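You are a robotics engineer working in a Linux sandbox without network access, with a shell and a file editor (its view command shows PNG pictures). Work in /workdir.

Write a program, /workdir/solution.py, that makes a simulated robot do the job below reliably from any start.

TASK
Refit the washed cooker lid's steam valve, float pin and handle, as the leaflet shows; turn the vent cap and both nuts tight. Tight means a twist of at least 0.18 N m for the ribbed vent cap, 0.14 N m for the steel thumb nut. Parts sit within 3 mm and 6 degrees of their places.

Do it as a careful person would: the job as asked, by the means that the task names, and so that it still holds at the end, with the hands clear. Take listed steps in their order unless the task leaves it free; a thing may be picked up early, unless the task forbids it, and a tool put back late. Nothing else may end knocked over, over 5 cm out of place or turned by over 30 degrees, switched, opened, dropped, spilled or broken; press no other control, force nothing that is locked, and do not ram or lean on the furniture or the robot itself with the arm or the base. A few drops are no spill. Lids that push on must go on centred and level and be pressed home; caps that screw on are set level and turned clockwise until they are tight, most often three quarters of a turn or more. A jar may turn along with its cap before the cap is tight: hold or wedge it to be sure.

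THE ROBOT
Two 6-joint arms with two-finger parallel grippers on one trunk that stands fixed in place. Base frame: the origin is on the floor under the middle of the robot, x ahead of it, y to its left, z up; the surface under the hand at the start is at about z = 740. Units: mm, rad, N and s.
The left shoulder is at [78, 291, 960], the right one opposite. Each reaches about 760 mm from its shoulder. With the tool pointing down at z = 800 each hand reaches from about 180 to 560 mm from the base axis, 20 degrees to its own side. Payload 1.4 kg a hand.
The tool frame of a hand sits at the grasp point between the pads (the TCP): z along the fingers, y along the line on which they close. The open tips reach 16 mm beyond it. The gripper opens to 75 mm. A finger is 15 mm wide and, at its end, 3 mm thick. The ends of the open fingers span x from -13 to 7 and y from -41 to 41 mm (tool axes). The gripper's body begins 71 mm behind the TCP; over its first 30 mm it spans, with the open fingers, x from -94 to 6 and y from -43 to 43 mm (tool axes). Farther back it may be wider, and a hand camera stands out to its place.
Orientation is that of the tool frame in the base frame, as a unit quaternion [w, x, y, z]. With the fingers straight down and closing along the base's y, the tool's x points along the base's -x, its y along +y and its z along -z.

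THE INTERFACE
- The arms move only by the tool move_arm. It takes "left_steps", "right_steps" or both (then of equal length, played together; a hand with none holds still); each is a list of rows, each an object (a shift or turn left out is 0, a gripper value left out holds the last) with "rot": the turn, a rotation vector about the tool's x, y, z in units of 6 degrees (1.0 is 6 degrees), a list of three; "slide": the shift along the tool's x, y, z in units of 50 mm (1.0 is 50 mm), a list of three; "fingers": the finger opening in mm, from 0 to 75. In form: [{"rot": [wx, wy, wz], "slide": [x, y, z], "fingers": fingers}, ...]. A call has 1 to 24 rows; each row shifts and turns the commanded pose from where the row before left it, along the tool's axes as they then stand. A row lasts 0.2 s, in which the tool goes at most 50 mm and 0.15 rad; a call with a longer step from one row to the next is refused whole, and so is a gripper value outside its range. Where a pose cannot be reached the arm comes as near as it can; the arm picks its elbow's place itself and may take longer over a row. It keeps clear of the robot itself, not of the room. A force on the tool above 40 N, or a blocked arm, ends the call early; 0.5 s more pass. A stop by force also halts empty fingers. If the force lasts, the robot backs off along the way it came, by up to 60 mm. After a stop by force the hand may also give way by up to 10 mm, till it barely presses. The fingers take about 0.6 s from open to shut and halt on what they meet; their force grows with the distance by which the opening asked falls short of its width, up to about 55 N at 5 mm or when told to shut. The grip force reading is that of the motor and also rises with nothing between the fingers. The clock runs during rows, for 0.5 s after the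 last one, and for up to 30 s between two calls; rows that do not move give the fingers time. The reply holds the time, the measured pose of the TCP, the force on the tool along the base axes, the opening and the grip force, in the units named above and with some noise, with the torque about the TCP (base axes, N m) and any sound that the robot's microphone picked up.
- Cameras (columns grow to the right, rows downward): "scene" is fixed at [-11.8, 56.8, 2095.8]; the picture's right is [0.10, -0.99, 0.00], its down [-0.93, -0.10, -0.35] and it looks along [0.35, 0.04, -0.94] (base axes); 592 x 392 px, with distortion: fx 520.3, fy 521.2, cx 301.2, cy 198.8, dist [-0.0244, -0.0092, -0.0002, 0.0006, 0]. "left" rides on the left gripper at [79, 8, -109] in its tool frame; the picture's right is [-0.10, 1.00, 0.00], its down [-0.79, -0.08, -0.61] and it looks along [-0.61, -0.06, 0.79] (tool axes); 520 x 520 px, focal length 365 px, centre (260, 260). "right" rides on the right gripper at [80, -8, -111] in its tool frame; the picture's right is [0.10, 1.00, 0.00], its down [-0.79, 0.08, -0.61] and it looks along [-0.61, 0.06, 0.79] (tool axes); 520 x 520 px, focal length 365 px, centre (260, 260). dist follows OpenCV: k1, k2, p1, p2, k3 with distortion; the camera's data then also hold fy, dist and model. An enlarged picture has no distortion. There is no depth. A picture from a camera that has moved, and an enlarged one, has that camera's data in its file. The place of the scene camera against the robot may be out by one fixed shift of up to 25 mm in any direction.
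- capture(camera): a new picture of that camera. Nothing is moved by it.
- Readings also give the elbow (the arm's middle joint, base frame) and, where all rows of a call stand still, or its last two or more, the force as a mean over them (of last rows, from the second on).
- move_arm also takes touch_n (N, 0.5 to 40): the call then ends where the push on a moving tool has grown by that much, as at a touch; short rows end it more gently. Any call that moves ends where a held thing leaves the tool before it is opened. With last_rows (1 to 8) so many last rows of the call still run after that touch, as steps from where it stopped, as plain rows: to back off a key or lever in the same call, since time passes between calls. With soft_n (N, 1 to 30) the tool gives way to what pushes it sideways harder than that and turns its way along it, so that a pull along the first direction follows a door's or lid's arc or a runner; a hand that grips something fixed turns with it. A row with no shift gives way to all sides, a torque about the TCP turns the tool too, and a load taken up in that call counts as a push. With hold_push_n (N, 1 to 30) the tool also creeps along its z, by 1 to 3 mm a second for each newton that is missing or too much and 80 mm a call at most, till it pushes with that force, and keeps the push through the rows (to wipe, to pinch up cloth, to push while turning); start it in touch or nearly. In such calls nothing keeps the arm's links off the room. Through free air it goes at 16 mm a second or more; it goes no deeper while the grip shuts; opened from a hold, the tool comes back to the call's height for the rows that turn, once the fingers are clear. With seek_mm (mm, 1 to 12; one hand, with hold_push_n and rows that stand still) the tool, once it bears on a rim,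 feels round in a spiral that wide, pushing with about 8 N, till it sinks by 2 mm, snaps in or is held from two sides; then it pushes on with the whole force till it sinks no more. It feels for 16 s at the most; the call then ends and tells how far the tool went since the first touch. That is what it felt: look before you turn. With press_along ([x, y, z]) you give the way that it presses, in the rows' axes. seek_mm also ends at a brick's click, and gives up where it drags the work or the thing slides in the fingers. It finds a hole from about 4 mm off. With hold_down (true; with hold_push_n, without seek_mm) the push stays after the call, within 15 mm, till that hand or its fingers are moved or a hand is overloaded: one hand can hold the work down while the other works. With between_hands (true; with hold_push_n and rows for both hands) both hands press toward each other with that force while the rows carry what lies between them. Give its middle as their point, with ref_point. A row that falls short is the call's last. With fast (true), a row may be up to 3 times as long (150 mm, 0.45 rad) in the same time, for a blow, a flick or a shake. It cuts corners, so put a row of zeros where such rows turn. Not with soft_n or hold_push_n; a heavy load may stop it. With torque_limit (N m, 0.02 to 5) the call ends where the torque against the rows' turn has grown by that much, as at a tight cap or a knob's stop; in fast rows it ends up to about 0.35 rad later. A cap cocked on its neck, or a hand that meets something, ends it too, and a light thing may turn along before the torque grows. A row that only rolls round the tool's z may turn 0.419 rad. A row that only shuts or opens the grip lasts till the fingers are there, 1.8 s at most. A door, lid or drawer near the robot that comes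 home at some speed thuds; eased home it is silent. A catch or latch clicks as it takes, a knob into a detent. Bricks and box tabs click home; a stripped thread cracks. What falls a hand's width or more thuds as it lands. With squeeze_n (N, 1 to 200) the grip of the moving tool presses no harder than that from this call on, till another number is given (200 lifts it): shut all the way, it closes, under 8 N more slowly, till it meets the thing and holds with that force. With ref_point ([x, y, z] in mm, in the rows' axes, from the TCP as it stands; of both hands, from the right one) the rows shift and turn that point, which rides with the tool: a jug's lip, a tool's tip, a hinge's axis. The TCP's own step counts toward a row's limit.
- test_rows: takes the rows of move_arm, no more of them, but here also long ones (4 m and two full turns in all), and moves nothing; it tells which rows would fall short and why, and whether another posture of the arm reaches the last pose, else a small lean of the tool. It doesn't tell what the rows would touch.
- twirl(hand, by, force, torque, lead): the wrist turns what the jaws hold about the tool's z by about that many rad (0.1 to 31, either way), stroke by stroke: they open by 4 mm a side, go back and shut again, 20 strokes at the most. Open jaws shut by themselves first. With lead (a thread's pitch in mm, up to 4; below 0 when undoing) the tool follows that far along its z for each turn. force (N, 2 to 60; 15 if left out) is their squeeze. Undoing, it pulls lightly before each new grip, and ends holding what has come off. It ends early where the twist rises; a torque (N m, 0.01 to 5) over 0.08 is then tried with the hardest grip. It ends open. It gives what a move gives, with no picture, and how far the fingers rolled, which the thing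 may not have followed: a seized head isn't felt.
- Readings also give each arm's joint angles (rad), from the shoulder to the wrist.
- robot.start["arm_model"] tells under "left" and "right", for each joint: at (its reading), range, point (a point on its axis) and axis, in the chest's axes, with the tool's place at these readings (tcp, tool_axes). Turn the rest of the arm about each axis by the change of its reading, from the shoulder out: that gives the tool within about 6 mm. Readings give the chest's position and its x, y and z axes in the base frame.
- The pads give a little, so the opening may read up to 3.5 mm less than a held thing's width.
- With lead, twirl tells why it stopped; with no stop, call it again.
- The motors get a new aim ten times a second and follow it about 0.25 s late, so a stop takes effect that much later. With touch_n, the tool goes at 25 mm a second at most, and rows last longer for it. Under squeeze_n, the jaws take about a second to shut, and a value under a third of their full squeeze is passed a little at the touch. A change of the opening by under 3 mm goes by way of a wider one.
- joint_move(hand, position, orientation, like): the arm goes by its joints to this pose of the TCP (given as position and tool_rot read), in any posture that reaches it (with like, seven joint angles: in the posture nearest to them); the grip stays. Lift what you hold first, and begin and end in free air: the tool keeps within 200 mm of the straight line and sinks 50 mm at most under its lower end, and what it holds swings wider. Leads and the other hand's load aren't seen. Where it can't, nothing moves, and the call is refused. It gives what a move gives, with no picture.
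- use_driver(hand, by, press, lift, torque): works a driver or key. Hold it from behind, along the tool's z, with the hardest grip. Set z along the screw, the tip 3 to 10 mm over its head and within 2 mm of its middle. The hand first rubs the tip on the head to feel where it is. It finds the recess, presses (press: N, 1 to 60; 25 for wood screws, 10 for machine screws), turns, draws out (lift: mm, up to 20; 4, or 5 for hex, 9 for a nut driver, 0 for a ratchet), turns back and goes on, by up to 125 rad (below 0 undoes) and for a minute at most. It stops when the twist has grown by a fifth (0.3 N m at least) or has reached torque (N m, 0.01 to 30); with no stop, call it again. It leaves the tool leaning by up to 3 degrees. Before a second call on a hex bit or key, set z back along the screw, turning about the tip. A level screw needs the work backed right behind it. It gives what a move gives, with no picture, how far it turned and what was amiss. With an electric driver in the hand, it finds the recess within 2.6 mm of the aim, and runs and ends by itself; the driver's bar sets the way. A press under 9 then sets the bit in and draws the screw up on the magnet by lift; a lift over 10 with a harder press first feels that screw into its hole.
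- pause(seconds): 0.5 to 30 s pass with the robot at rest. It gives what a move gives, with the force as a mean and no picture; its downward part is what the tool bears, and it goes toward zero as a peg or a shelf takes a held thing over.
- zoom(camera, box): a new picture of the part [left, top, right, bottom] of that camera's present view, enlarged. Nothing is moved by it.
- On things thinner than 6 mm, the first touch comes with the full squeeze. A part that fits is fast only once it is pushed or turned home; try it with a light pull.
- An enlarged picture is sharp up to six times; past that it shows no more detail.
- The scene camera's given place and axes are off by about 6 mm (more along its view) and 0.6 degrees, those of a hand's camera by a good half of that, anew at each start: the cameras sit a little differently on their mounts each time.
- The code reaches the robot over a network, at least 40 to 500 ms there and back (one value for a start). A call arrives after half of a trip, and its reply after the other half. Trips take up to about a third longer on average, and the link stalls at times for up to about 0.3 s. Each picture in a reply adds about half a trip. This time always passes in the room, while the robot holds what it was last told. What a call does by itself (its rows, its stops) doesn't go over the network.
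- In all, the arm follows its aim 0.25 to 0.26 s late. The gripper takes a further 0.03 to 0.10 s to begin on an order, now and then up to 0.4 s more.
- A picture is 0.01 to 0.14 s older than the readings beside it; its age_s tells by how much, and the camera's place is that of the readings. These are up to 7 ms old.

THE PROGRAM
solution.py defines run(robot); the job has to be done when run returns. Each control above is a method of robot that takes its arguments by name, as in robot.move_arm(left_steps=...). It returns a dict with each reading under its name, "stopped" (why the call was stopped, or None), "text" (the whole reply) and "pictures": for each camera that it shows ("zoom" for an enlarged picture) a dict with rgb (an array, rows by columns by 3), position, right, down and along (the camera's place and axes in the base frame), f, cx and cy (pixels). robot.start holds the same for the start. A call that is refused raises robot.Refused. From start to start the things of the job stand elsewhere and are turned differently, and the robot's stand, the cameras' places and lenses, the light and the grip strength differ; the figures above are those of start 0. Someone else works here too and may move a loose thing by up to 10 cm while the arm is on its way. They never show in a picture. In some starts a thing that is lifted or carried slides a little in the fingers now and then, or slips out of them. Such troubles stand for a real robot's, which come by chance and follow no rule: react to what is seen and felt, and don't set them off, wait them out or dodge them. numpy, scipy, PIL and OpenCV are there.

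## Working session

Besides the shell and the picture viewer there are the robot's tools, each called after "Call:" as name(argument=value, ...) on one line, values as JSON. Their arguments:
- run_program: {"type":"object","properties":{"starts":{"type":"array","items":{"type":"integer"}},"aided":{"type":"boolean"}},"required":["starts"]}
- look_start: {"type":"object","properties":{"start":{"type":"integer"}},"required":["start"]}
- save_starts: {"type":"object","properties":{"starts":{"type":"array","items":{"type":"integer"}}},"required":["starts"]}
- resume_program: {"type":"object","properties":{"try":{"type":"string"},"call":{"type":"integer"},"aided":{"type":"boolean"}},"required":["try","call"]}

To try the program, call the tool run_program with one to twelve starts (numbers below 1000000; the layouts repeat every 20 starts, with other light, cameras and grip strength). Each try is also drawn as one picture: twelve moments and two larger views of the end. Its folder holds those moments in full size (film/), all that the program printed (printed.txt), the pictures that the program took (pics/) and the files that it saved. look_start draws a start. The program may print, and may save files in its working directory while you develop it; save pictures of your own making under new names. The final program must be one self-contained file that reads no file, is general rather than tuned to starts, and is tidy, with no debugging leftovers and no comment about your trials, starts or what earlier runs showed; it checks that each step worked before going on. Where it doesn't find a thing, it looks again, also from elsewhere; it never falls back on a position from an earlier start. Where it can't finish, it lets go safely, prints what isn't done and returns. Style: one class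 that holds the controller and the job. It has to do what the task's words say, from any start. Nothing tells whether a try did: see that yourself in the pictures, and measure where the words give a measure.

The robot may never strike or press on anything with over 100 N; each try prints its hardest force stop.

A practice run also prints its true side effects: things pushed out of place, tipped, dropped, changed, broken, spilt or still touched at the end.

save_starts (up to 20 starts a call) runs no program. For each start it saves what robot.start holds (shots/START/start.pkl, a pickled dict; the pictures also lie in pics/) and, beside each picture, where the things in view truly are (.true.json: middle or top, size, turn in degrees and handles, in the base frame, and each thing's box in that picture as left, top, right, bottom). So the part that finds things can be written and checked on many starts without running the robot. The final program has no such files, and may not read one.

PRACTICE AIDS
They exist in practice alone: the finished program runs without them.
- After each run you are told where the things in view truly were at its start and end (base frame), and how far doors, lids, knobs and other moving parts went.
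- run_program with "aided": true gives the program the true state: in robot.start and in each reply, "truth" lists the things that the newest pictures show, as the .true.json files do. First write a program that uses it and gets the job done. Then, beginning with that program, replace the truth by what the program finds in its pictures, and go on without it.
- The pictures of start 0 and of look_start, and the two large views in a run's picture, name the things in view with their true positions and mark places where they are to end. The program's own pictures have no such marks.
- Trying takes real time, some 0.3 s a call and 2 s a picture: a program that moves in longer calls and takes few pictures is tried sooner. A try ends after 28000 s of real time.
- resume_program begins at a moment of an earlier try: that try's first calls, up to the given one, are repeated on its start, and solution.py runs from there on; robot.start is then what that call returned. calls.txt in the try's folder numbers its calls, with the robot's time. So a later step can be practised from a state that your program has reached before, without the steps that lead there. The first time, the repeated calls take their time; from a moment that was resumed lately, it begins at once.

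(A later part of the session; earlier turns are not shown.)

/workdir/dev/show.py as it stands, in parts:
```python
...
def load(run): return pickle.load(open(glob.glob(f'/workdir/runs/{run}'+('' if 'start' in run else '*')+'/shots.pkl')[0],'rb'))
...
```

```bash
cd /workdir; ls; wc -l dev/*.py; cat dev/base.py
```

```text
dev
kin0.py
mont.py
pics
runs
shots
solution.py
start0
   65 dev/base.py
   26 dev/calib_shape.py
   11 dev/lidpar.py
   28 dev/partpar.py
   15 dev/show.py
  138 dev/vis.py
  283 total
import numpy as np,time,pickle
from scipy.spatial.transform import Rotation as Rot
np.set_printoptions(precision=2,suppress=True,linewidth=200)
SIDE={'left':1,'right':-1}
def rv(v): return Rot.from_rotvec(v).as_matrix()
def lg(R): return Rot.from_matrix(R).as_rotvec()
def Rx(a): return rv([a,0,0])
def Ry(a): return rv([0,a,0])
def Rz(a): return rv([0,0,a])
DOWN=np.diag([-1.,1,-1])
T0=np.array([[0,0,1.],[0,1,0],[-1,0,0]])
def tool(az,tilt,side=0): return Rz(az)@Rx(side)@Ry(-tilt)@DOWN
def fk(h,q):
    s=SIDE[h];q1,q2,_,q4,q5,q6,q7=q
    R=Rz(-s*q1);p=np.array([60,300*s,960.])+R@[20,0,0]
    R=R@Ry(q2);p=p+R@[0,0,264]
    R=R@Ry(q4-np.pi/2);p=p+R@[245,0,60]
    R=R@Ry(q5);p=p+R@[74,0,0]
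    R=R@Rz(s*(q6-np.pi/2))@Rx(-s*q7)@T0
    return p+R@[44,0,166.33],R
LO=np.array([-2.58309,-1.53589,0,0.03491,-1.53589,0.03491,-2.05949]);HI=np.array([3.01942,2.05949,0,3.05433,1.53589,3.10669,2.05949])
def ik(h,p,R):
    s=SIDE[h];W=np.array(p)-R@[44,0,166.33]-[60,300*s,960]
    a=np.arctan2(W[1],W[0]);A=Rz(-a)@R@T0.T
    z=A[:,0];yaw=np.arcsin(np.clip(z[1],-1,1));phi=np.arctan2(-z[2],z[0])
    B=(Ry(phi)@Rz(yaw)).T@A;roll=np.arctan2(B[2,1],B[1,1])
    r=np.hypot(W[0],W[1])-20-74*np.cos(phi);hh=W[2]+74*np.sin(phi)
    d=np.hypot(r,hh);L2=np.hypot(245,60)
    c=(d*d-264**2-L2**2)/(2*264*L2)
    if abs(c)>1: return None
    e=np.arccos(c);q2=np.arctan2(r,hh)-np.arctan2(L2*np.sin(e),264+L2*np.cos(e))
    q4=e+np.arctan2(60,245)
    q=np.array([-s*a,q2,0,q4,phi-q2-q4+np.pi/2,np.pi/2+s*yaw,-s*roll])
    return q if (q>=LO-1e-9).all() and (q<=HI+1e-9).all() else None
class Bot:
    def __init__(s,robot):
        s.robot=robot;s.r=robot.start;s.cmd={h:s.pose(h) for h in SIDE};s.shots=[];s.f=open('log.txt','a')
    def log(s,*a): print(*a,file=s.f,flush=True)
    def pose(s,h):
        q=s.r[h+'_tool_rot'];return np.array(s.r[h+'_position']),Rot.from_quat(list(q[1:])+[q[0]]).as_matrix()
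    def rows(s,h,p,R,step=40,n=None):
        p0,R0=s.cmd[h];p=np.array(p,float);w=lg(R0.T@R)
        n=n or max(1,int(np.ceil(max(np.linalg.norm(p-p0)/step,np.linalg.norm(w)/0.14))))
        return [{'slide':list((R0@rv(w*i/n)).T@(p-p0)/n/50),'rot':list(w/n/np.radians(6))} for i in range(n)]
    def go(s,h,p,R=None,step=40,fingers=None,n=None,**k):
        R=s.cmd[h][1] if R is None else R
        rows=s.rows(h,p,R,step,n)
        if fingers is not None: rows[0]['fingers']=fingers
        for i in range(0,len(rows),24):
            s.r=s.robot.move_arm(**{h+'_steps':rows[i:i+24]},**k)
            if s.r['stopped']: break
        s.cmd[h]=(np.array(p,float),R)
        if s.r['stopped']: s.log('STOP',s.r['stopped']);s.cmd[h]=s.pose(h)
        return s.r
    def grip(s,h,w,**k):
        s.r=s.robot.move_arm(**{h+'_steps':[{'fingers':w}]},**k);return s.r
    def shot(s,cam,box=None,tag=''):
        r=s.robot.capture(camera=cam) if box is None else s.robot.zoom(camera=cam,box=[float(b) for b in box])
        p=r['pictures'][cam if box is None else 'zoom']
        p=dict(p,cam=cam,tag=tag,box=box,read={k:v for k,v in s.r.items() if k not in('pictures','text')},truth=r.get('truth'))
        s.shots.append(p);return p
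    def save(s): pickle.dump(s.shots,open('shots.pkl','wb'))
def project(c,P):
    d=np.atleast_2d(P)-c['position'];z=d@c['along']
    return np.stack([c['cx']+c['f']*(d@c['right'])/z,c['cy']+c['f']*(d@c['down'])/z],-1)
```

```bash
cd /workdir; cat dev/vis.py; cat dev/lidpar.py dev/partpar.py dev/show.py
```

```text
import numpy as np,cv2
from base import rv,lg,Rz
def unit(v): return v/np.maximum(np.linalg.norm(v,axis=-1,keepdims=True),1e-9)
def T4(R=np.eye(3),p=(0,0,0)):
    T=np.eye(4);T[:3,:3]=R;T[:3,3]=p;return T
def app(T,P): return P@T[:3,:3].T+T[:3,3]
inv=np.linalg.inv
def nudge(T,d): return T4(rv(d[:3])@T[:3,:3],T[:3,3]+d[3:6])
def arc(x,y,z,r,a0=0,a1=2*np.pi,n=48):
    a=np.linspace(a0,a1,n+1);return np.stack([x+r*np.cos(a),y+r*np.sin(a),z+0*a],1)
def shape(lathes=(),lines=(),boxes=(),ball=0):
    """lathes: (x, y, rows of (r, z, weight of this rim, weight of the flank to the next row))"""
    L=[];lines=[(np.array(p,float),w) for p,w in lines]
    for x,y,rows in lathes:
        rows=np.array(rows,float);z0=rows[:,1].min()-.5
        m=np.zeros((int((np.ptp(rows[:,1])+1)*10)+1,int(rows[:,0].max()*10)+16),np.uint8)
        cv2.fillPoly(m,[np.round((np.where(rows[:,:1]==0,-1,0)*[1,0]+rows[:,:2]-[0,z0])*10+[10,0]).astype(np.int32)],1)
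        L.append((np.array([x,y,0.]),rows,z0,cv2.erode(m,np.ones((5,5),np.uint8))[:,10:]>0))
        lines+=[(arc(x,y,z,r),w) for r,z,w,_ in rows if w]
    return dict(lathes=L,lines=lines,boxes=[np.array(b,float) for b in boxes],ball=ball)
def hidden(S,P,eye):
    out=np.zeros(len(P),bool);D=unit(eye-P)
    def span(lo,hi):
        a=(lo-P)/(D+1e-12);b=(hi-P)/(D+1e-12)
        return np.maximum(np.minimum(a,b).max(1),0),np.maximum(a,b).min(1)
    for lo,hi in S['boxes']:
        a,b=span(lo+.2,hi-.2);out|=b>a
    if S['ball']:
        k=-(P*D).sum(1);out|=(k>0)&(np.linalg.norm(P+k[:,None]*D,axis=1)<S['ball']-.2)
    for o,rows,z0,m in S['lathes']:
        r=rows[:,0].max();a,b=span(o+[-r,-r,z0],o+[r,r,rows[:,1].max()]);i=np.flatnonzero((b>a)&~out)
        t=a[i,None]+(b-a)[i,None]*np.linspace(0,1,40)
        Q=P[i,None]+t[...,None]*D[i,None]-o
        out[i]=m[np.clip((Q[...,2]-z0)*10+.5,0,m.shape[0]-1).astype(int),np.minimum(np.hypot(Q[...,0],Q[...,1])*10+.5,m.shape[1]-1).astype(int)].any(1)
    return out
def outline(S,eye,step,counts=None):
    lines=list(S['lines'])
    if S['ball']:
        d=np.linalg.norm(eye);r=S['ball'];n=eye/d;u=unit(np.cross(n,[.3,.1,1]))
        lines.append((arc(0,0,r*r/d,r*np.sqrt(1-r*r/d/d))@np.array([u,np.cross(n,u),n]),1))
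    for o,rows,_,_ in S['lathes']:
        e=eye-o;rho=np.hypot(e[0],e[1]);az=np.arctan2(e[1],e[0])
        for (r0,z0,_,w),(r1,z1,_,_) in zip(rows,rows[1:]):
            if not w: continue
            c=(r0+(r1-r0)/(z1-z0)*(e[2]-z0))/max(rho,1e-6)
            for a in (az+np.arccos(np.clip(c,-1,1)),az-np.arccos(np.clip(c,-1,1))):
                lines.append((o+[[r0*np.cos(a),r0*np.sin(a),z0],[r1*np.cos(a),r1*np.sin(a),z1]],w*(abs(c)<1)))
    P,T,W,N=[],[],[],[]
    for k,(line,w) in enumerate(lines):
        d=np.diff(line,axis=0);s=np.r_[0,np.cumsum(np.linalg.norm(d,axis=1))]
        n=counts[k] if counts else max(1,int(s[-1]/step+.5));N.append(n)
        t=(np.arange(n)+.5)*s[-1]/n;i=np.searchsorted(s,t)-1
        P.append(line[i]+unit(d[i])*(t-s[i])[:,None]);T.append(unit(d[i]));W.append(np.full(n,float(w)))
    return np.vstack(P),np.vstack(T),np.concatenate(W),N
def view(p):
    return dict(rgb=p['rgb'],T=T4(np.array([p['right'],p['down'],p['along']]).T,p['position']),f=p['f'],c=np.array([p['cx'],p['cy']])-.5,maps={})
def pix(V,P):
    Q=app(inv(V['T']),P);return V['c']+V['f']*Q[...,:2]/np.maximum(Q[...,2:],1)
def maps(V,k,blur=1.0):
    if (k,blur) not in V['maps']:
        im=np.log(V['rgb'].astype(np.float32)+25)
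        if k>1: im=cv2.resize(im[:im.shape[0]//k*k,:im.shape[1]//k*k],None,fx=1/k,fy=1/k,interpolation=cv2.INTER_AREA)
        im=cv2.GaussianBlur(im,(0,0),blur)
        gx,gy=cv2.Scharr(im,-1,1,0,scale=1/32),cv2.Scharr(im,-1,0,1,scale=1/32)
        xx,yy,xy=(gx*gx).mean(2),(gy*gy).mean(2),(gx*gy).mean(2)
        g0=max(.012,3*np.sqrt(np.median(xx+yy)))
        V['maps'][k,blur]=(np.dstack([xx-yy,2*xy])/(xx+yy+g0*g0)[...,None],np.dstack([gx,gy]),g0)
    return V['maps'][k,blur]
def edges(V,S,T,gap=5,others=(),full=False):
    eye=V['T'][:3,3];e=app(inv(T),eye)
    step=gap*np.linalg.norm(e)/V['f']
    P,D,W,N=outline(S,e,step);Pw=app(T,P);u=pix(V,Pw);h,w=V['rgb'].shape[:2]
    i=np.flatnonzero((W>0)&(u>3).all(1)&(u<[w-4,h-4]).all(1))
    i=i[~hidden(S,P[i],e)]
    for S2,T2 in others:
        Ti=inv(T2);i=i[~hidden(S2,app(Ti,Pw[i]),app(Ti,eye))]
    if V.get('mask') is not None: i=i[V['mask'][u[i,1].astype(int),u[i,0].astype(int)]==0]
    t=pix(V,Pw[i]+step*.1*D[i]@T[:3,:3].T)-u[i]
    W=W[i]*np.minimum(1,np.linalg.norm(t,axis=1)*10/gap)
    r=(Pw[i],u[i],unit(t)[:,::-1]*[1,-1],W)
    return r+(i,N) if full else r
def scan(V,S,T,reach,k,others=()):
    P,u,n,W=edges(V,S,T,3*k,others)
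    if len(W)<6: return -1,T
    m=int(np.ceil(reach/k));A=np.pad(maps(V,k)[0],((m+1,m+1),(m+1,m+1),(0,0)))
    q=np.round((u+.5)/k-.5).astype(int)+1;c=np.stack([n[:,0]**2-n[:,1]**2,2*n[:,0]*n[:,1]],1)*W[:,None]/(W.sum()+3)
    acc=np.zeros((2*m+1,2*m+1),np.float32)
    for (x,y),cc in zip(q,c.astype(np.float32)): acc+=A[y:y+2*m+1,x:x+2*m+1]@cc
    g=(np.arange(-m,m+1)/max(m,1))**2;acc-=.05*(g+g[:,None])
    y,x=np.unravel_index(acc.argmax(),acc.shape)
    z=app(inv(V['T']),P)[:,2].mean()
    return acc[y,x],T4(T[:3,:3],T[:3,3]+V['T'][:3,:2]@np.array([x-m,y-m])*k*z/V['f'])
def probe(V,u,n,L):
    k=max(1,int(L/6));_,G,g0=maps(V,k)
    s=np.arange(-L-k,L+k+.01,.5*k);t=n[:,::-1]*[1,-1];g=0
    for o in(-1.2*k,0,1.2*k):
        q=(((u+o*t)[:,None]+s[:,None]*n[:,None]+.5)/k-.5).astype(np.float32)
        g=g+np.dstack([cv2.remap(np.ascontiguousarray(G[...,j:j+3]),q,None,cv2.INTER_LINEAR,borderMode=cv2.BORDER_REPLICATE) for j in(0,3)])/3
    gn=((g[...,:3]*n[:,None,:1]+g[...,3:]*n[:,None,1:])**2).mean(2);gt=(g*g).sum(2)/3-gn
    e=np.sqrt(gn);a,b,c=e[:,:-2],e[:,1:-1],e[:,2:]
    pos=s[1:-1]+.25*k*(a-c)/np.minimum(a-2*b+c,-1e-9)
    q=((b>a)&(b>=c))*np.maximum(gn-3*gt,0)[:,1:-1]/(gn[:,1:-1]+g0*g0*.5)
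    j=(q*(.5+.5*b/(b.max(1,keepdims=True)+1e-9))*np.exp(-.5*(pos/(.6*L))**2)).argmax(1);r=np.arange(len(u))
    return np.clip(pos[r,j],-2*L,2*L),q[r,j]
def jac(V,P,n,o):
    Q=app(inv(V['T']),P);g=np.column_stack([n,-(n*Q[:,:2]).sum(1)/Q[:,2]])*V['f']/Q[:,2:]@V['T'][:3,:3].T
    return np.hstack([np.cross(P-o,g),g])
def refine(Vs,S,T,T0,sig,Ls=(12,8,5,3,2,2),others=()):
    I=np.diag(1/np.square(sig)) if np.ndim(sig)==1 else inv(sig)
    for L in Ls:
        J,d,w,W=[],[],[],[]
        for V in Vs:
            P,u,n,Wi=edges(V,S,T,5,others)
            if len(Wi)<3: continue
            di,q=probe(V,u,n,L);J.append(jac(V,P,n,T[:3,3]));d.append(di);w.append(q*Wi);W.append(Wi)
        if not J: return dict(T=T,score=0,n=0,H=I)
        J,d,w,W=np.vstack(J),np.concatenate(d),np.concatenate(w),np.concatenate(W)
        e=np.r_[lg(T[:3,:3]@T0[:3,:3].T),T[:3,3]-T0[:3,3]];x=np.zeros(6)
        for c in(.8,.5,.35,.35):
            ww=w/(1+((d-J@x)/(c*L))**2)**2/(L*L)
            H=(J*ww[:,None]).T@J+I;x=np.linalg.solve(H,J.T@(ww*d)-I@e)
        T=nudge(T,x)
    r=d-J@x
    return dict(T=T,score=(w*np.exp(-.5*(r/1.2)**2)).sum()/(W.sum()+3),n=W.sum(),H=H,cost=(e+x)@I@(e+x))
def draw(V,items,others=()):
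    im=V['rgb'].copy()
    for S,T in items:
        P,u,n,W=edges(V,S,T,5,others)
        for p in u: cv2.circle(im,tuple(np.round(p*8).astype(int)),5,(0,255,0),-1,cv2.LINE_AA,3)
    return im
def locate(V,S,T0,sig,tries=40,others=(),keep=3):
    rng=np.random.default_rng(0);z=np.linalg.norm(T0[:3,3]-V['T'][:3,3]);ray=(T0[:3,3]-V['T'][:3,3])/z
    reach=2.5*max(sig[3:])*V['f']/z;k=int(np.clip(reach/25,2,5));out=[]
    for i in range(tries):
        d=rng.normal(size=6)*sig*(i>0);d[3:]=ray*(ray@d[3:])
        out.append(scan(V,S,nudge(T0,d),reach,k,others))
    out.sort(key=lambda a:-a[0])
    return max((refine([V],S,T,T0,sig,others=others) for s,T in out[:keep]),key=lambda r:r['score'])
from vis import *
def rrect(a,b,r,z):
    C=[arc(sx*(a-r),sy*(b-r),z,r,k*np.pi/2,(k+1)*np.pi/2,6) for k,(sx,sy) in enumerate([(1,1),(-1,1),(-1,-1),(1,-1)])]
    return np.vstack(C+[C[0][:1]])
def make_lid(p):
    neck=[(p['ni'],0,0,0),(p['no'],0,1,1),(p['no'],8,0,0),(p['nw'],9,0,1),(p['nw'],p['nh']-p['nc'],0,0),(p['nt'],p['nh'],.5,0),(p['nj'],p['nh'],.5,0),(p['ni'],p['nh']-p['nd'],.5,0)]
    guide=[(5,0,0,0),(p['go'],0,.7,1),(p['go'],p['gh'],1,0),(p['gc'],p['gh'],1,0),(p['gi'],p['gh']-p['gd'],1,0)]
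    stud=[(0,0,0,0),(p['so'],0,.5,1),(p['so'],p['sh']-p['sc'],0,1),(p['st'],p['sh'],1,0),(0,p['sh'],0,0)]
    return shape([(p['nx'],p['ny'],neck),(p['gx'],p['gy'],guide),(p['sx'],p['sy'],stud),(p['sx'],-p['sy'],stud)],
      [(rrect(p['a'],p['b'],p['r'],p['pz']),1),(arc(p['nx'],p['ny'],0,p['dot']),1)])
par=dict(pz=-.1,a=76.8,b=101.8,r=31.6,nx=40,ny=35,ni=17.45,nd=1,no=21,nw=21.25,nh=16,nc=1,nt=19.8,nj=18.45,dot=6,gx=40,gy=-55,go=9.5,gh=13,gc=6.4,gi=5.2,gd=1.2,sx=-40,sy=72,so=2.95,sh=17.9,sc=1.5,st=2)
from vis import *
def ring(p): return shape([(0,0,[(p['i'],p['c'],0,0),(p['j'],0,0,0),(p['o'],0,1,1),(p['o'],p['h'],1,0),(p['j'],p['h'],.7,0),(p['i'],p['h']-p['c'],.7,0),(p['i'],p['c'],.5,0)])])
def body(p): return shape([(0,0,[(0,0,0,0),(p['b'],0,.5,.5),(p['o'],p['c'],.5,1),(p['o'],p['h']-.3,0,0),(p['t'],p['h'],1,0),(p['i'],p['h'],1,0),(p['i'],3,0,0),(p['u'],3,0,.5),(p['u'],p['k'],1,0),(p['v'],p['k'],.5,0),(p['w'],p['k']-p['d'],1,0),(p['w'],3,0,0),(0,3,0,0)])])
def pin(p): return shape([(0,0,[(0,0,0,0),(p['b'],0,.5,1),(p['s'],p['c'],.5,1),(p['s'],p['k'],0,0),(p['o'],p['k'],1,1),(p['o'],p['h']-p['d'],.7,1),(p['t'],p['h'],.7,0),(0,p['h'],0,0)])])
def cap(p): return shape([(0,0,[(0,0,0,0),(p['o'],0,1,1),(p['o'],p['k'],0,0),(p['u'],p['m'],.7,1),(p['t'],p['h'],1,0),(0,p['h'],0,0)])])
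def nut(p): return shape([(0,0,[(p['i'],0,.5,0),(p['s'],0,.7,1),(p['s'],p['k'],0,0),(p['o'],p['k'],1,1),(p['o'],p['h'],1,0),(p['i'],p['h'],2,0)])])
def box_lines(lo,hi):
    c=[lo,hi];L=[]
    for a in range(3):
        for i in(0,1):
            for j in(0,1):
                A=np.zeros((2,3));A[:,a]=lo[a],hi[a];A[:,(a+1)%3]=c[i][(a+1)%3];A[:,(a+2)%3]=c[j][(a+2)%3];L.append(A)
    return L
def handle(p):
    e=p['e'];L=[];B=[((-p['a'],-p['w'],p['k']),(p['a'],p['w'],p['h']))];la=[]
    for s in(1,-1):
        la.append((s*e,0,[(p['i'],0,.5,0),(p['o'],0,1,1),(p['o'],p['t'],1,0),(p['i'],p['t'],2,0)]))
        xs=sorted([s*p['b'],s*p['a']]);B.append(((xs[0],-p['w'],0),(xs[1],p['w'],p['h'])))
        xs=sorted([s*p['b'],s*(e-5)]);B.append(((xs[0],-p['v'],0),(xs[1],p['v'],p['u'])))
        for t in(1,-1):
            L+=[([(0,t*p['w'],p['h']),(s*p['a'],t*p['w'],p['h']),(s*p['a'],t*p['w'],p['u'])],1),([(0,t*p['w'],p['k']),(s*p['b'],t*p['w'],p['k']),(s*p['b'],t*p['w'],p['u'])],1)]
            L+=[([(s*p['a'],t*p['v'],p['u']),(s*(e-9),t*p['v'],p['u'])],1),([(s*p['b'],t*p['v'],0),(s*(e-9),t*p['v'],0)],1)]
        L+=[([(s*p['a'],-p['w'],p['h']),(s*p['a'],p['w'],p['h'])],1),([(s*p['b'],-p['v'],0),(s*p['b'],p['v'],0)],1)]
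    return shape(la,L,B)
P=dict(ring=dict(i=21.7,j=22.7,c=1,o=27.5,h=8),body=dict(b=16,c=1.2,o=17,h=28,t=16.8,i=15,u=8.5,k=24,v=6.3,w=4.3,d=2),
 pin=dict(b=4,s=4.5,c=.8,k=12,o=8,h=23,d=1.3,t=6.7),cap=dict(o=25.6,k=35,u=25.6,m=37,t=24,h=39),nut=dict(i=3.2,s=6.5,k=5,o=10.6,h=15),
 handle=dict(e=72,i=3.75,o=11.7,t=6,a=42,b=34,w=7,k=31,h=40,v=8,u=5))
MAKE=dict(ring=ring,body=body,pin=pin,cap=cap,nut=nut,handle=handle)
import sys,pickle,glob,cv2,numpy as np,re
def sheet(ims,out,cols=4,size=440,tags=None):
    T=[]
    for k,im in enumerate(ims):
        s=size/max(im.shape[:2]);im=cv2.resize(np.ascontiguousarray(im),None,fx=s,fy=s,interpolation=cv2.INTER_AREA if s<1 else cv2.INTER_CUBIC)
        t=np.zeros((size,size,3),np.uint8);t[:im.shape[0],:im.shape[1]]=im[:size,:size]
        if tags: cv2.putText(t,str(tags[k]),(3,14),0,.45,(0,0,0),3);cv2.putText(t,str(tags[k]),(3,14),0,.45,(255,255,0),1)
        T.append(t)
    while len(T)%cols: T.append(T[0]*0)
    M=np.vstack([np.hstack(T[i:i+cols]) for i in range(0,len(T),cols)])
    cv2.imwrite(out,M[:,:,::-1])
def load(run): return pickle.load(open(glob.glob(f'/workdir/runs/{run}'+('' if 'start' in run else '*')+'/shots.pkl')[0],'rb'))
if __name__=='__main__':
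    S=[(i,s) for i,s in enumerate(load(sys.argv[1])) if re.search(sys.argv[2],s['tag'])]
    sheet([s['rgb'] for i,s in S],'/tmp/a.png',int(sys.argv[3]),int(sys.argv[4]),[f"{i} {s['tag']}" for i,s in S])
```

```bash
cd /workdir; cat /tmp/fing.py; cat /tmp/cal3.py; cat /tmp/parts.py; cat dev/calib_shape.py; ls runs; ls start0 start0/pics; nproc; free -g
```

```text
import sys;sys.path.insert(0,'/workdir/dev')
from base import *
from show import *
from calib_shape import *
def make(p,w):
    L=[]
    for s in(1,-1):
        f=lambda x,y,z:(x,s*(y+w/2),z)
        L+=[([f(p['x0'],p['y0'],15.0),f(p['x1'],p['y1'],p['z1'])],1),([f(p['x1'],p['y1'],p['z1']),f(p['x2'],p['y2'],-55)],1),([f(p['xt'],0.2,p['zt']),f(p['xt'],1.3,p['zt'])],3)]
        if w>30: L+=[([f(p['a0'],0,15),f(p['a1'],0,p['c1'])],1),([f(p['a1'],0,p['c1']),f(p['a2'],p['b2'],-10)],1),([f(p['a2'],p['b2'],-10),f(p['a3'],p['b3'],-35)],1)]
    return shape(lines=L)
par=dict(x0=6,y0=1.8,x1=6,y1=5,z1=-8,x2=6,y2=17,xt=6,zt=16,a0=-4,a1=-8,c1=12,a2=-27,b2=.3,a3=-52,b3=1.2)
obs=[]
for run in['006_start6','006_start1','006_start9','006_start15']:
    S=load(run)
    for h in SIDE:
        Vs=[]
        for s in S:
            if s['cam']==h and s['tag'].startswith('fing'):
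                V=view(s);q=s['read'][h+'_tool_rot'];Tt=T4(Rot.from_quat(q[1:]+q[:1]).as_matrix(),s['read'][h+'_position'])
                V['T']=inv(Tt)@V['T'];V['arg']=(s['read'][h+'_opening'],);Vs.append(V)
        sig=[.006]*3+[3]*3
        r=locate(Vs[0],make(par,*Vs[0]['arg']),T4(),np.array(sig),8)
        obs.append(dict(Vs=Vs,T=r['T'],T0=T4(),sig=np.array(sig)))
par=bundle(make,par,obs,[k for k in par if k not in('xt',)],Ls=(14,12,10,8,6,4,3,2,2,2),psig=3)
for o in obs: print(o['T'][:3,3],np.degrees(lg(o['T'][:3,:3])),[V['arg'] for V in o['Vs']],o['Vs'][0]['T'][:3,3])
sheet([draw(V,[(make(par,*V['arg']),o['T'])]) for o in obs[:1] for V in o['Vs']][:4:3]+[draw(obs[3]['Vs'][1],[(make(par,*obs[3]['Vs'][1]['arg']),obs[3]['T'])])],'/tmp/a.png',3,560)
import sys;sys.path.insert(0,'/workdir/dev')
from base import *
from vis import *
from show import load
from lidpar import make_lid,par
from scipy.optimize import least_squares
M=make_lid(par)
def mask(V):
    m=np.zeros((520,520),np.uint8);cv2.fillPoly(m,[np.array([(0,330),(150,195),(175,195),(185,400),(330,400),(335,200),(375,200),(520,340),(520,520),(0,520)])],1);V['mask']=m
J=[0,1,3,4,5,6]
def grav(h,q):
    q1,q2,_,q4,q5,q6,q7=q;e=q2+q4-np.pi/2;ph=e+q5
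    t5=np.cos(ph)*(.3+.7*np.sin(q6));t4=(245*np.cos(e)+60*np.sin(e))/252*2.5+t5;t2=np.sin(q2)*3.5+t4
    return np.array([0,t2,0,t4,t5,np.sin(ph)*0,0])
def model(h,q,x):
    d=np.zeros(7);d[J]=x[:6]+x[12:18]*(q[J]-[.5,.5,1.5,.6,1.57,0]);d[[1,3,4]]+=x[18:21]*(grav(h,q)[[1,3,4]]-[4,2.8,.4])
    p,R=fk(h,q+d);T=T4(R,p)@T4(rv(x[6:9]),x[9:12])
    B=T4(p=[60,300*SIDE[h],920]);return B@T4(rv(x[21:24]),x[24:27])@inv(B)@T
def fit(h,rs,sig,pr=False):
    sig=np.array(sig);fr=sig>0
    def full(y): x=np.zeros(27);x[fr]=y*sig[fr];return x
    def err(x):
        E=[]
        for r in rs:
            q=np.array(r['read'][h+'_joint angles']);Tt=T4(*fk(h,q)[::-1]);Tc=inv(Tt)@r['V']
            Tm=r['T0']@inv(r['T'])@Tt;Tp=model(h,q,x)
            E.append(np.r_[np.degrees(lg(Tm[:3,:3]@Tp[:3,:3].T)),Tm[:3,3]-Tp[:3,3]])
        return np.array(E)
    o=least_squares(lambda y:np.r_[(err(full(y))/([.15]*3+[.6]*3)).ravel(),y],np.zeros(fr.sum()),loss='soft_l1')
    return full(o.x),err(full(o.x))
BASE=[.05]*6+[.007]*3+[3]*3
if __name__=='__main__':
  out=pickle.load(open('/tmp/cal.pkl','rb'))
  for (run,h),rs in out.items():
    S=[s for s in load(run) if s['tag']=='lid' and s['cam']==h]
    for it in range(2):
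        th=min(.7,np.sort([r['score'] for r in rs])[-3]-.001)
        x,e=fit(h,[r for r in rs if r['score']>th],BASE+[0]*15)
        for r,s in zip(rs,S):
            q=np.array(r['read'][h+'_joint angles']);Tt=T4(*fk(h,q)[::-1]);T=Tt@inv(model(h,q,x))@r['T0']
            V=view(s);mask(V)
            n=locate(V,M,T,np.array([.01]*3+[4]*3),8,keep=2);n=refine([V],M,n['T'],T,np.array([.1]*3+[30]*3),(3,2,2))
            if n['score']>r['score']-.02: r.update(n)
    print(run,h,np.round([r['score'] for r in rs],2))
  pickle.dump(out,open('/tmp/cal_b.pkl','wb'))
import sys;sys.path.insert(0,'/workdir/dev')
from base import *
from show import *
from calib_shape import *
from partpar import *
S=load('005');ims=[]
for n,foot,ks,fix in[('ring',(497,163,752),(11,13,1),'o'),('body',(564,276,752),(15,17,2),'o'),('pin',(425,253,752),(23,25,4),'o'),('cap',(369,215,740),(27,29,6),'h'),('nut',(347,-40,740),(53,55,7),'h'),('handle',(375,-257,748),(57,59,5),'e')]:
    obs=[];M=MAKE[n](P[n]);T0=T4(p=foot);sig=np.array([.04,.04,.01,10,10,10])
    if n=='handle': T0[:3,:3]=Rz(np.radians(-14))@Ry(-.1);sig[2]=.03
    for k in ks:
        V=view(S[k]);r=locate(V,M,T0,sig,60);obs.append(dict(Vs=[V],T=r['T'],T0=T0,sig=sig))
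    print(n,end=' ');p=bundle(MAKE[n],P[n],obs,[k for k in P[n] if k!=fix],Ls=(14,12,10,8,6,6,4,3,2,2,2),psig=.7)
    ims+=[draw(o['Vs'][0],[(MAKE[n](p),o['T'])]) for o in obs[:2]]
sheet(ims,'/tmp/a.png',4,470)
from vis import *
def bundle(make,par,obs,free,Ls=(8,6,4,3,2,2,2),psig=1.0):
    """obs: dict(Vs,T,T0,sig,[arg]) ; fits par[free] and poses"""
    par=dict(par);p0=dict(par)
    for L in Ls:
        n=len(free);H=np.zeros((n+6*len(obs),)*2);g=np.zeros(len(H));res=[]
        for k,o in enumerate(obs):
          for vi,V in enumerate(o['Vs']):
            a=V.get('arg',());S=make(par,*a);T=o['T'];e=app(inv(T),V['T'][:3,3])
            P,u,nn,W,i,N=edges(V,S,T,5,(),True)
            if len(W)<3: continue
            d,q=probe(V,u,nn,L);J=np.zeros((len(d),n+6));J[:,n:]=jac(V,P,nn,T[:3,3])
            for j,key in enumerate(free):
                P2=outline(make(dict(par,**{key:par[key]+.01}),*a),e,1,N)[0][i]
                J[:,j]=((pix(V,app(T,P2))-u)*nn).sum(1)/.01
            w=q*W/(1+(d/(.5*L))**2)**2;ix=np.r_[:n,n+6*k:n+6*k+6]
            H[np.ix_(ix,ix)]+=(J*w[:,None]).T@J;g[ix]+=J.T@(w*d);res.append((q*W*np.exp(-.5*(d/1.2)**2)).sum()/W.sum())
          ix=np.arange(n+6*k,n+6*k+6);I=1/np.square(o['sig'])
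          H[ix,ix]+=I;g[ix]-=I*np.r_[lg(o['T'][:3,:3]@o['T0'][:3,:3].T),o['T'][:3,3]-o['T0'][:3,3]]
        ix=np.arange(n);H[ix,ix]+=1/psig**2;g[ix]-=np.array([par[k]-p0[k] for k in free])/psig**2
        x=np.linalg.solve(H,g)
        for j,key in enumerate(free): par[key]+=x[j]
        for k,o in enumerate(obs): o['T']=nudge(o['T'],x[n+6*k:n+6*k+6])
    sd=np.sqrt(np.diag(inv(H)))
    print(' '.join(f'{k}={par[k]:.2f}({sd[j]:.2f})' for j,k in enumerate(free)),'score',np.round(res,2))
    return par
002_start0
003_start8
004_start0
005_start7
006_start1
006_start15
006_start6
006_start9
007_start9
008_start1
008_start5
start0:
pics

start0/pics:
000_left.json
000_left.png
000_right.json
000_right.png
000_scene.json
000_scene.png
2
               total        used        free      shared  buff/cache   available
Mem:               3           0           3           0           0           3
Swap:              0           0           0
```

View /workdir/start0/pics/000_scene.png

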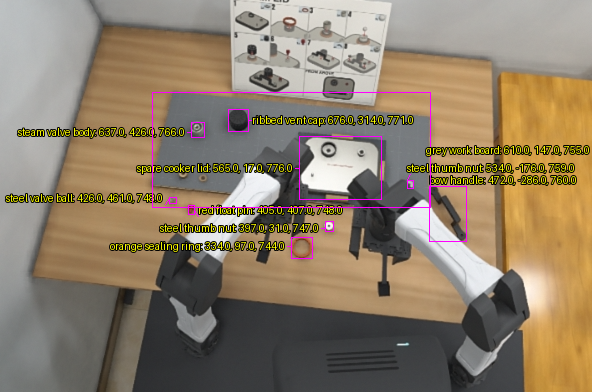

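```bash
cd /workdir; python3 dev/show.py 005 . 7 260; python3 -c "
import sys;sys.path.insert(0,'dev')
from show import *
for i,s in enumerate(load('005')): print(i,s['tag'],s['cam'],end='; ')
"
```

```text
0 scene scene; 1 scene_orange sealing ring scene; 2 scene_steam valve body scene; 3 scene_steel valve ball scene; 4 scene_red float pin scene; 5 scene_bow handle scene; 6 scene_ribbed vent cap scene; 7 scene_steel thumb nut scene; 8 scene_steel thumb nut scene; 9 scene_spare cooker lid scene; 10 ring15_full left; 11 ring15 left; 12 ring40_full left; 13 ring40 left; 14 body15_full left; 15 body15 left; 16 body40_full left; 17 body40 left; 18 ball15_full left; 19 ball15 left; 20 ball40_full left; 21 ball40 left; 22 pin15_full left; 23 pin15 left; 24 pin40_full left; 25 pin40 left; 26 cap15_full left; 27 cap15 left; 28 cap40_full left; 29 cap40 left; 30 lidL40_full left; 31 lidL40 left; 32 lidR10_full right; 33 lidR10 right; 34 lidR30_full right; 35 lidR30 right; 36 neck20_full right; 37 neck20 right; 38 neck45_full right; 39 neck45 right; 40 guide20_full right; 41 guide20 right; 42 guide45_full right; 43 guide45 right; 44 stud120_full right; 45 stud120 right; 46 stud145_full right; 47 stud145 right; 48 stud220_full right; 49 stud220 right; 50 stud245_full right; 51 stud245 right; 52 nut10_full right; 53 nut10 right; 54 nut45_full right; 55 nut45 right; 56 handle0_full right; 57 handle0 right; 58 handle30_full right; 59 handle30 right; 60 fing75 right; 61 fing50 right; 62 fing30 right; 63 fing16 right; 64 fing0 right; 65 fing0z right; 
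```

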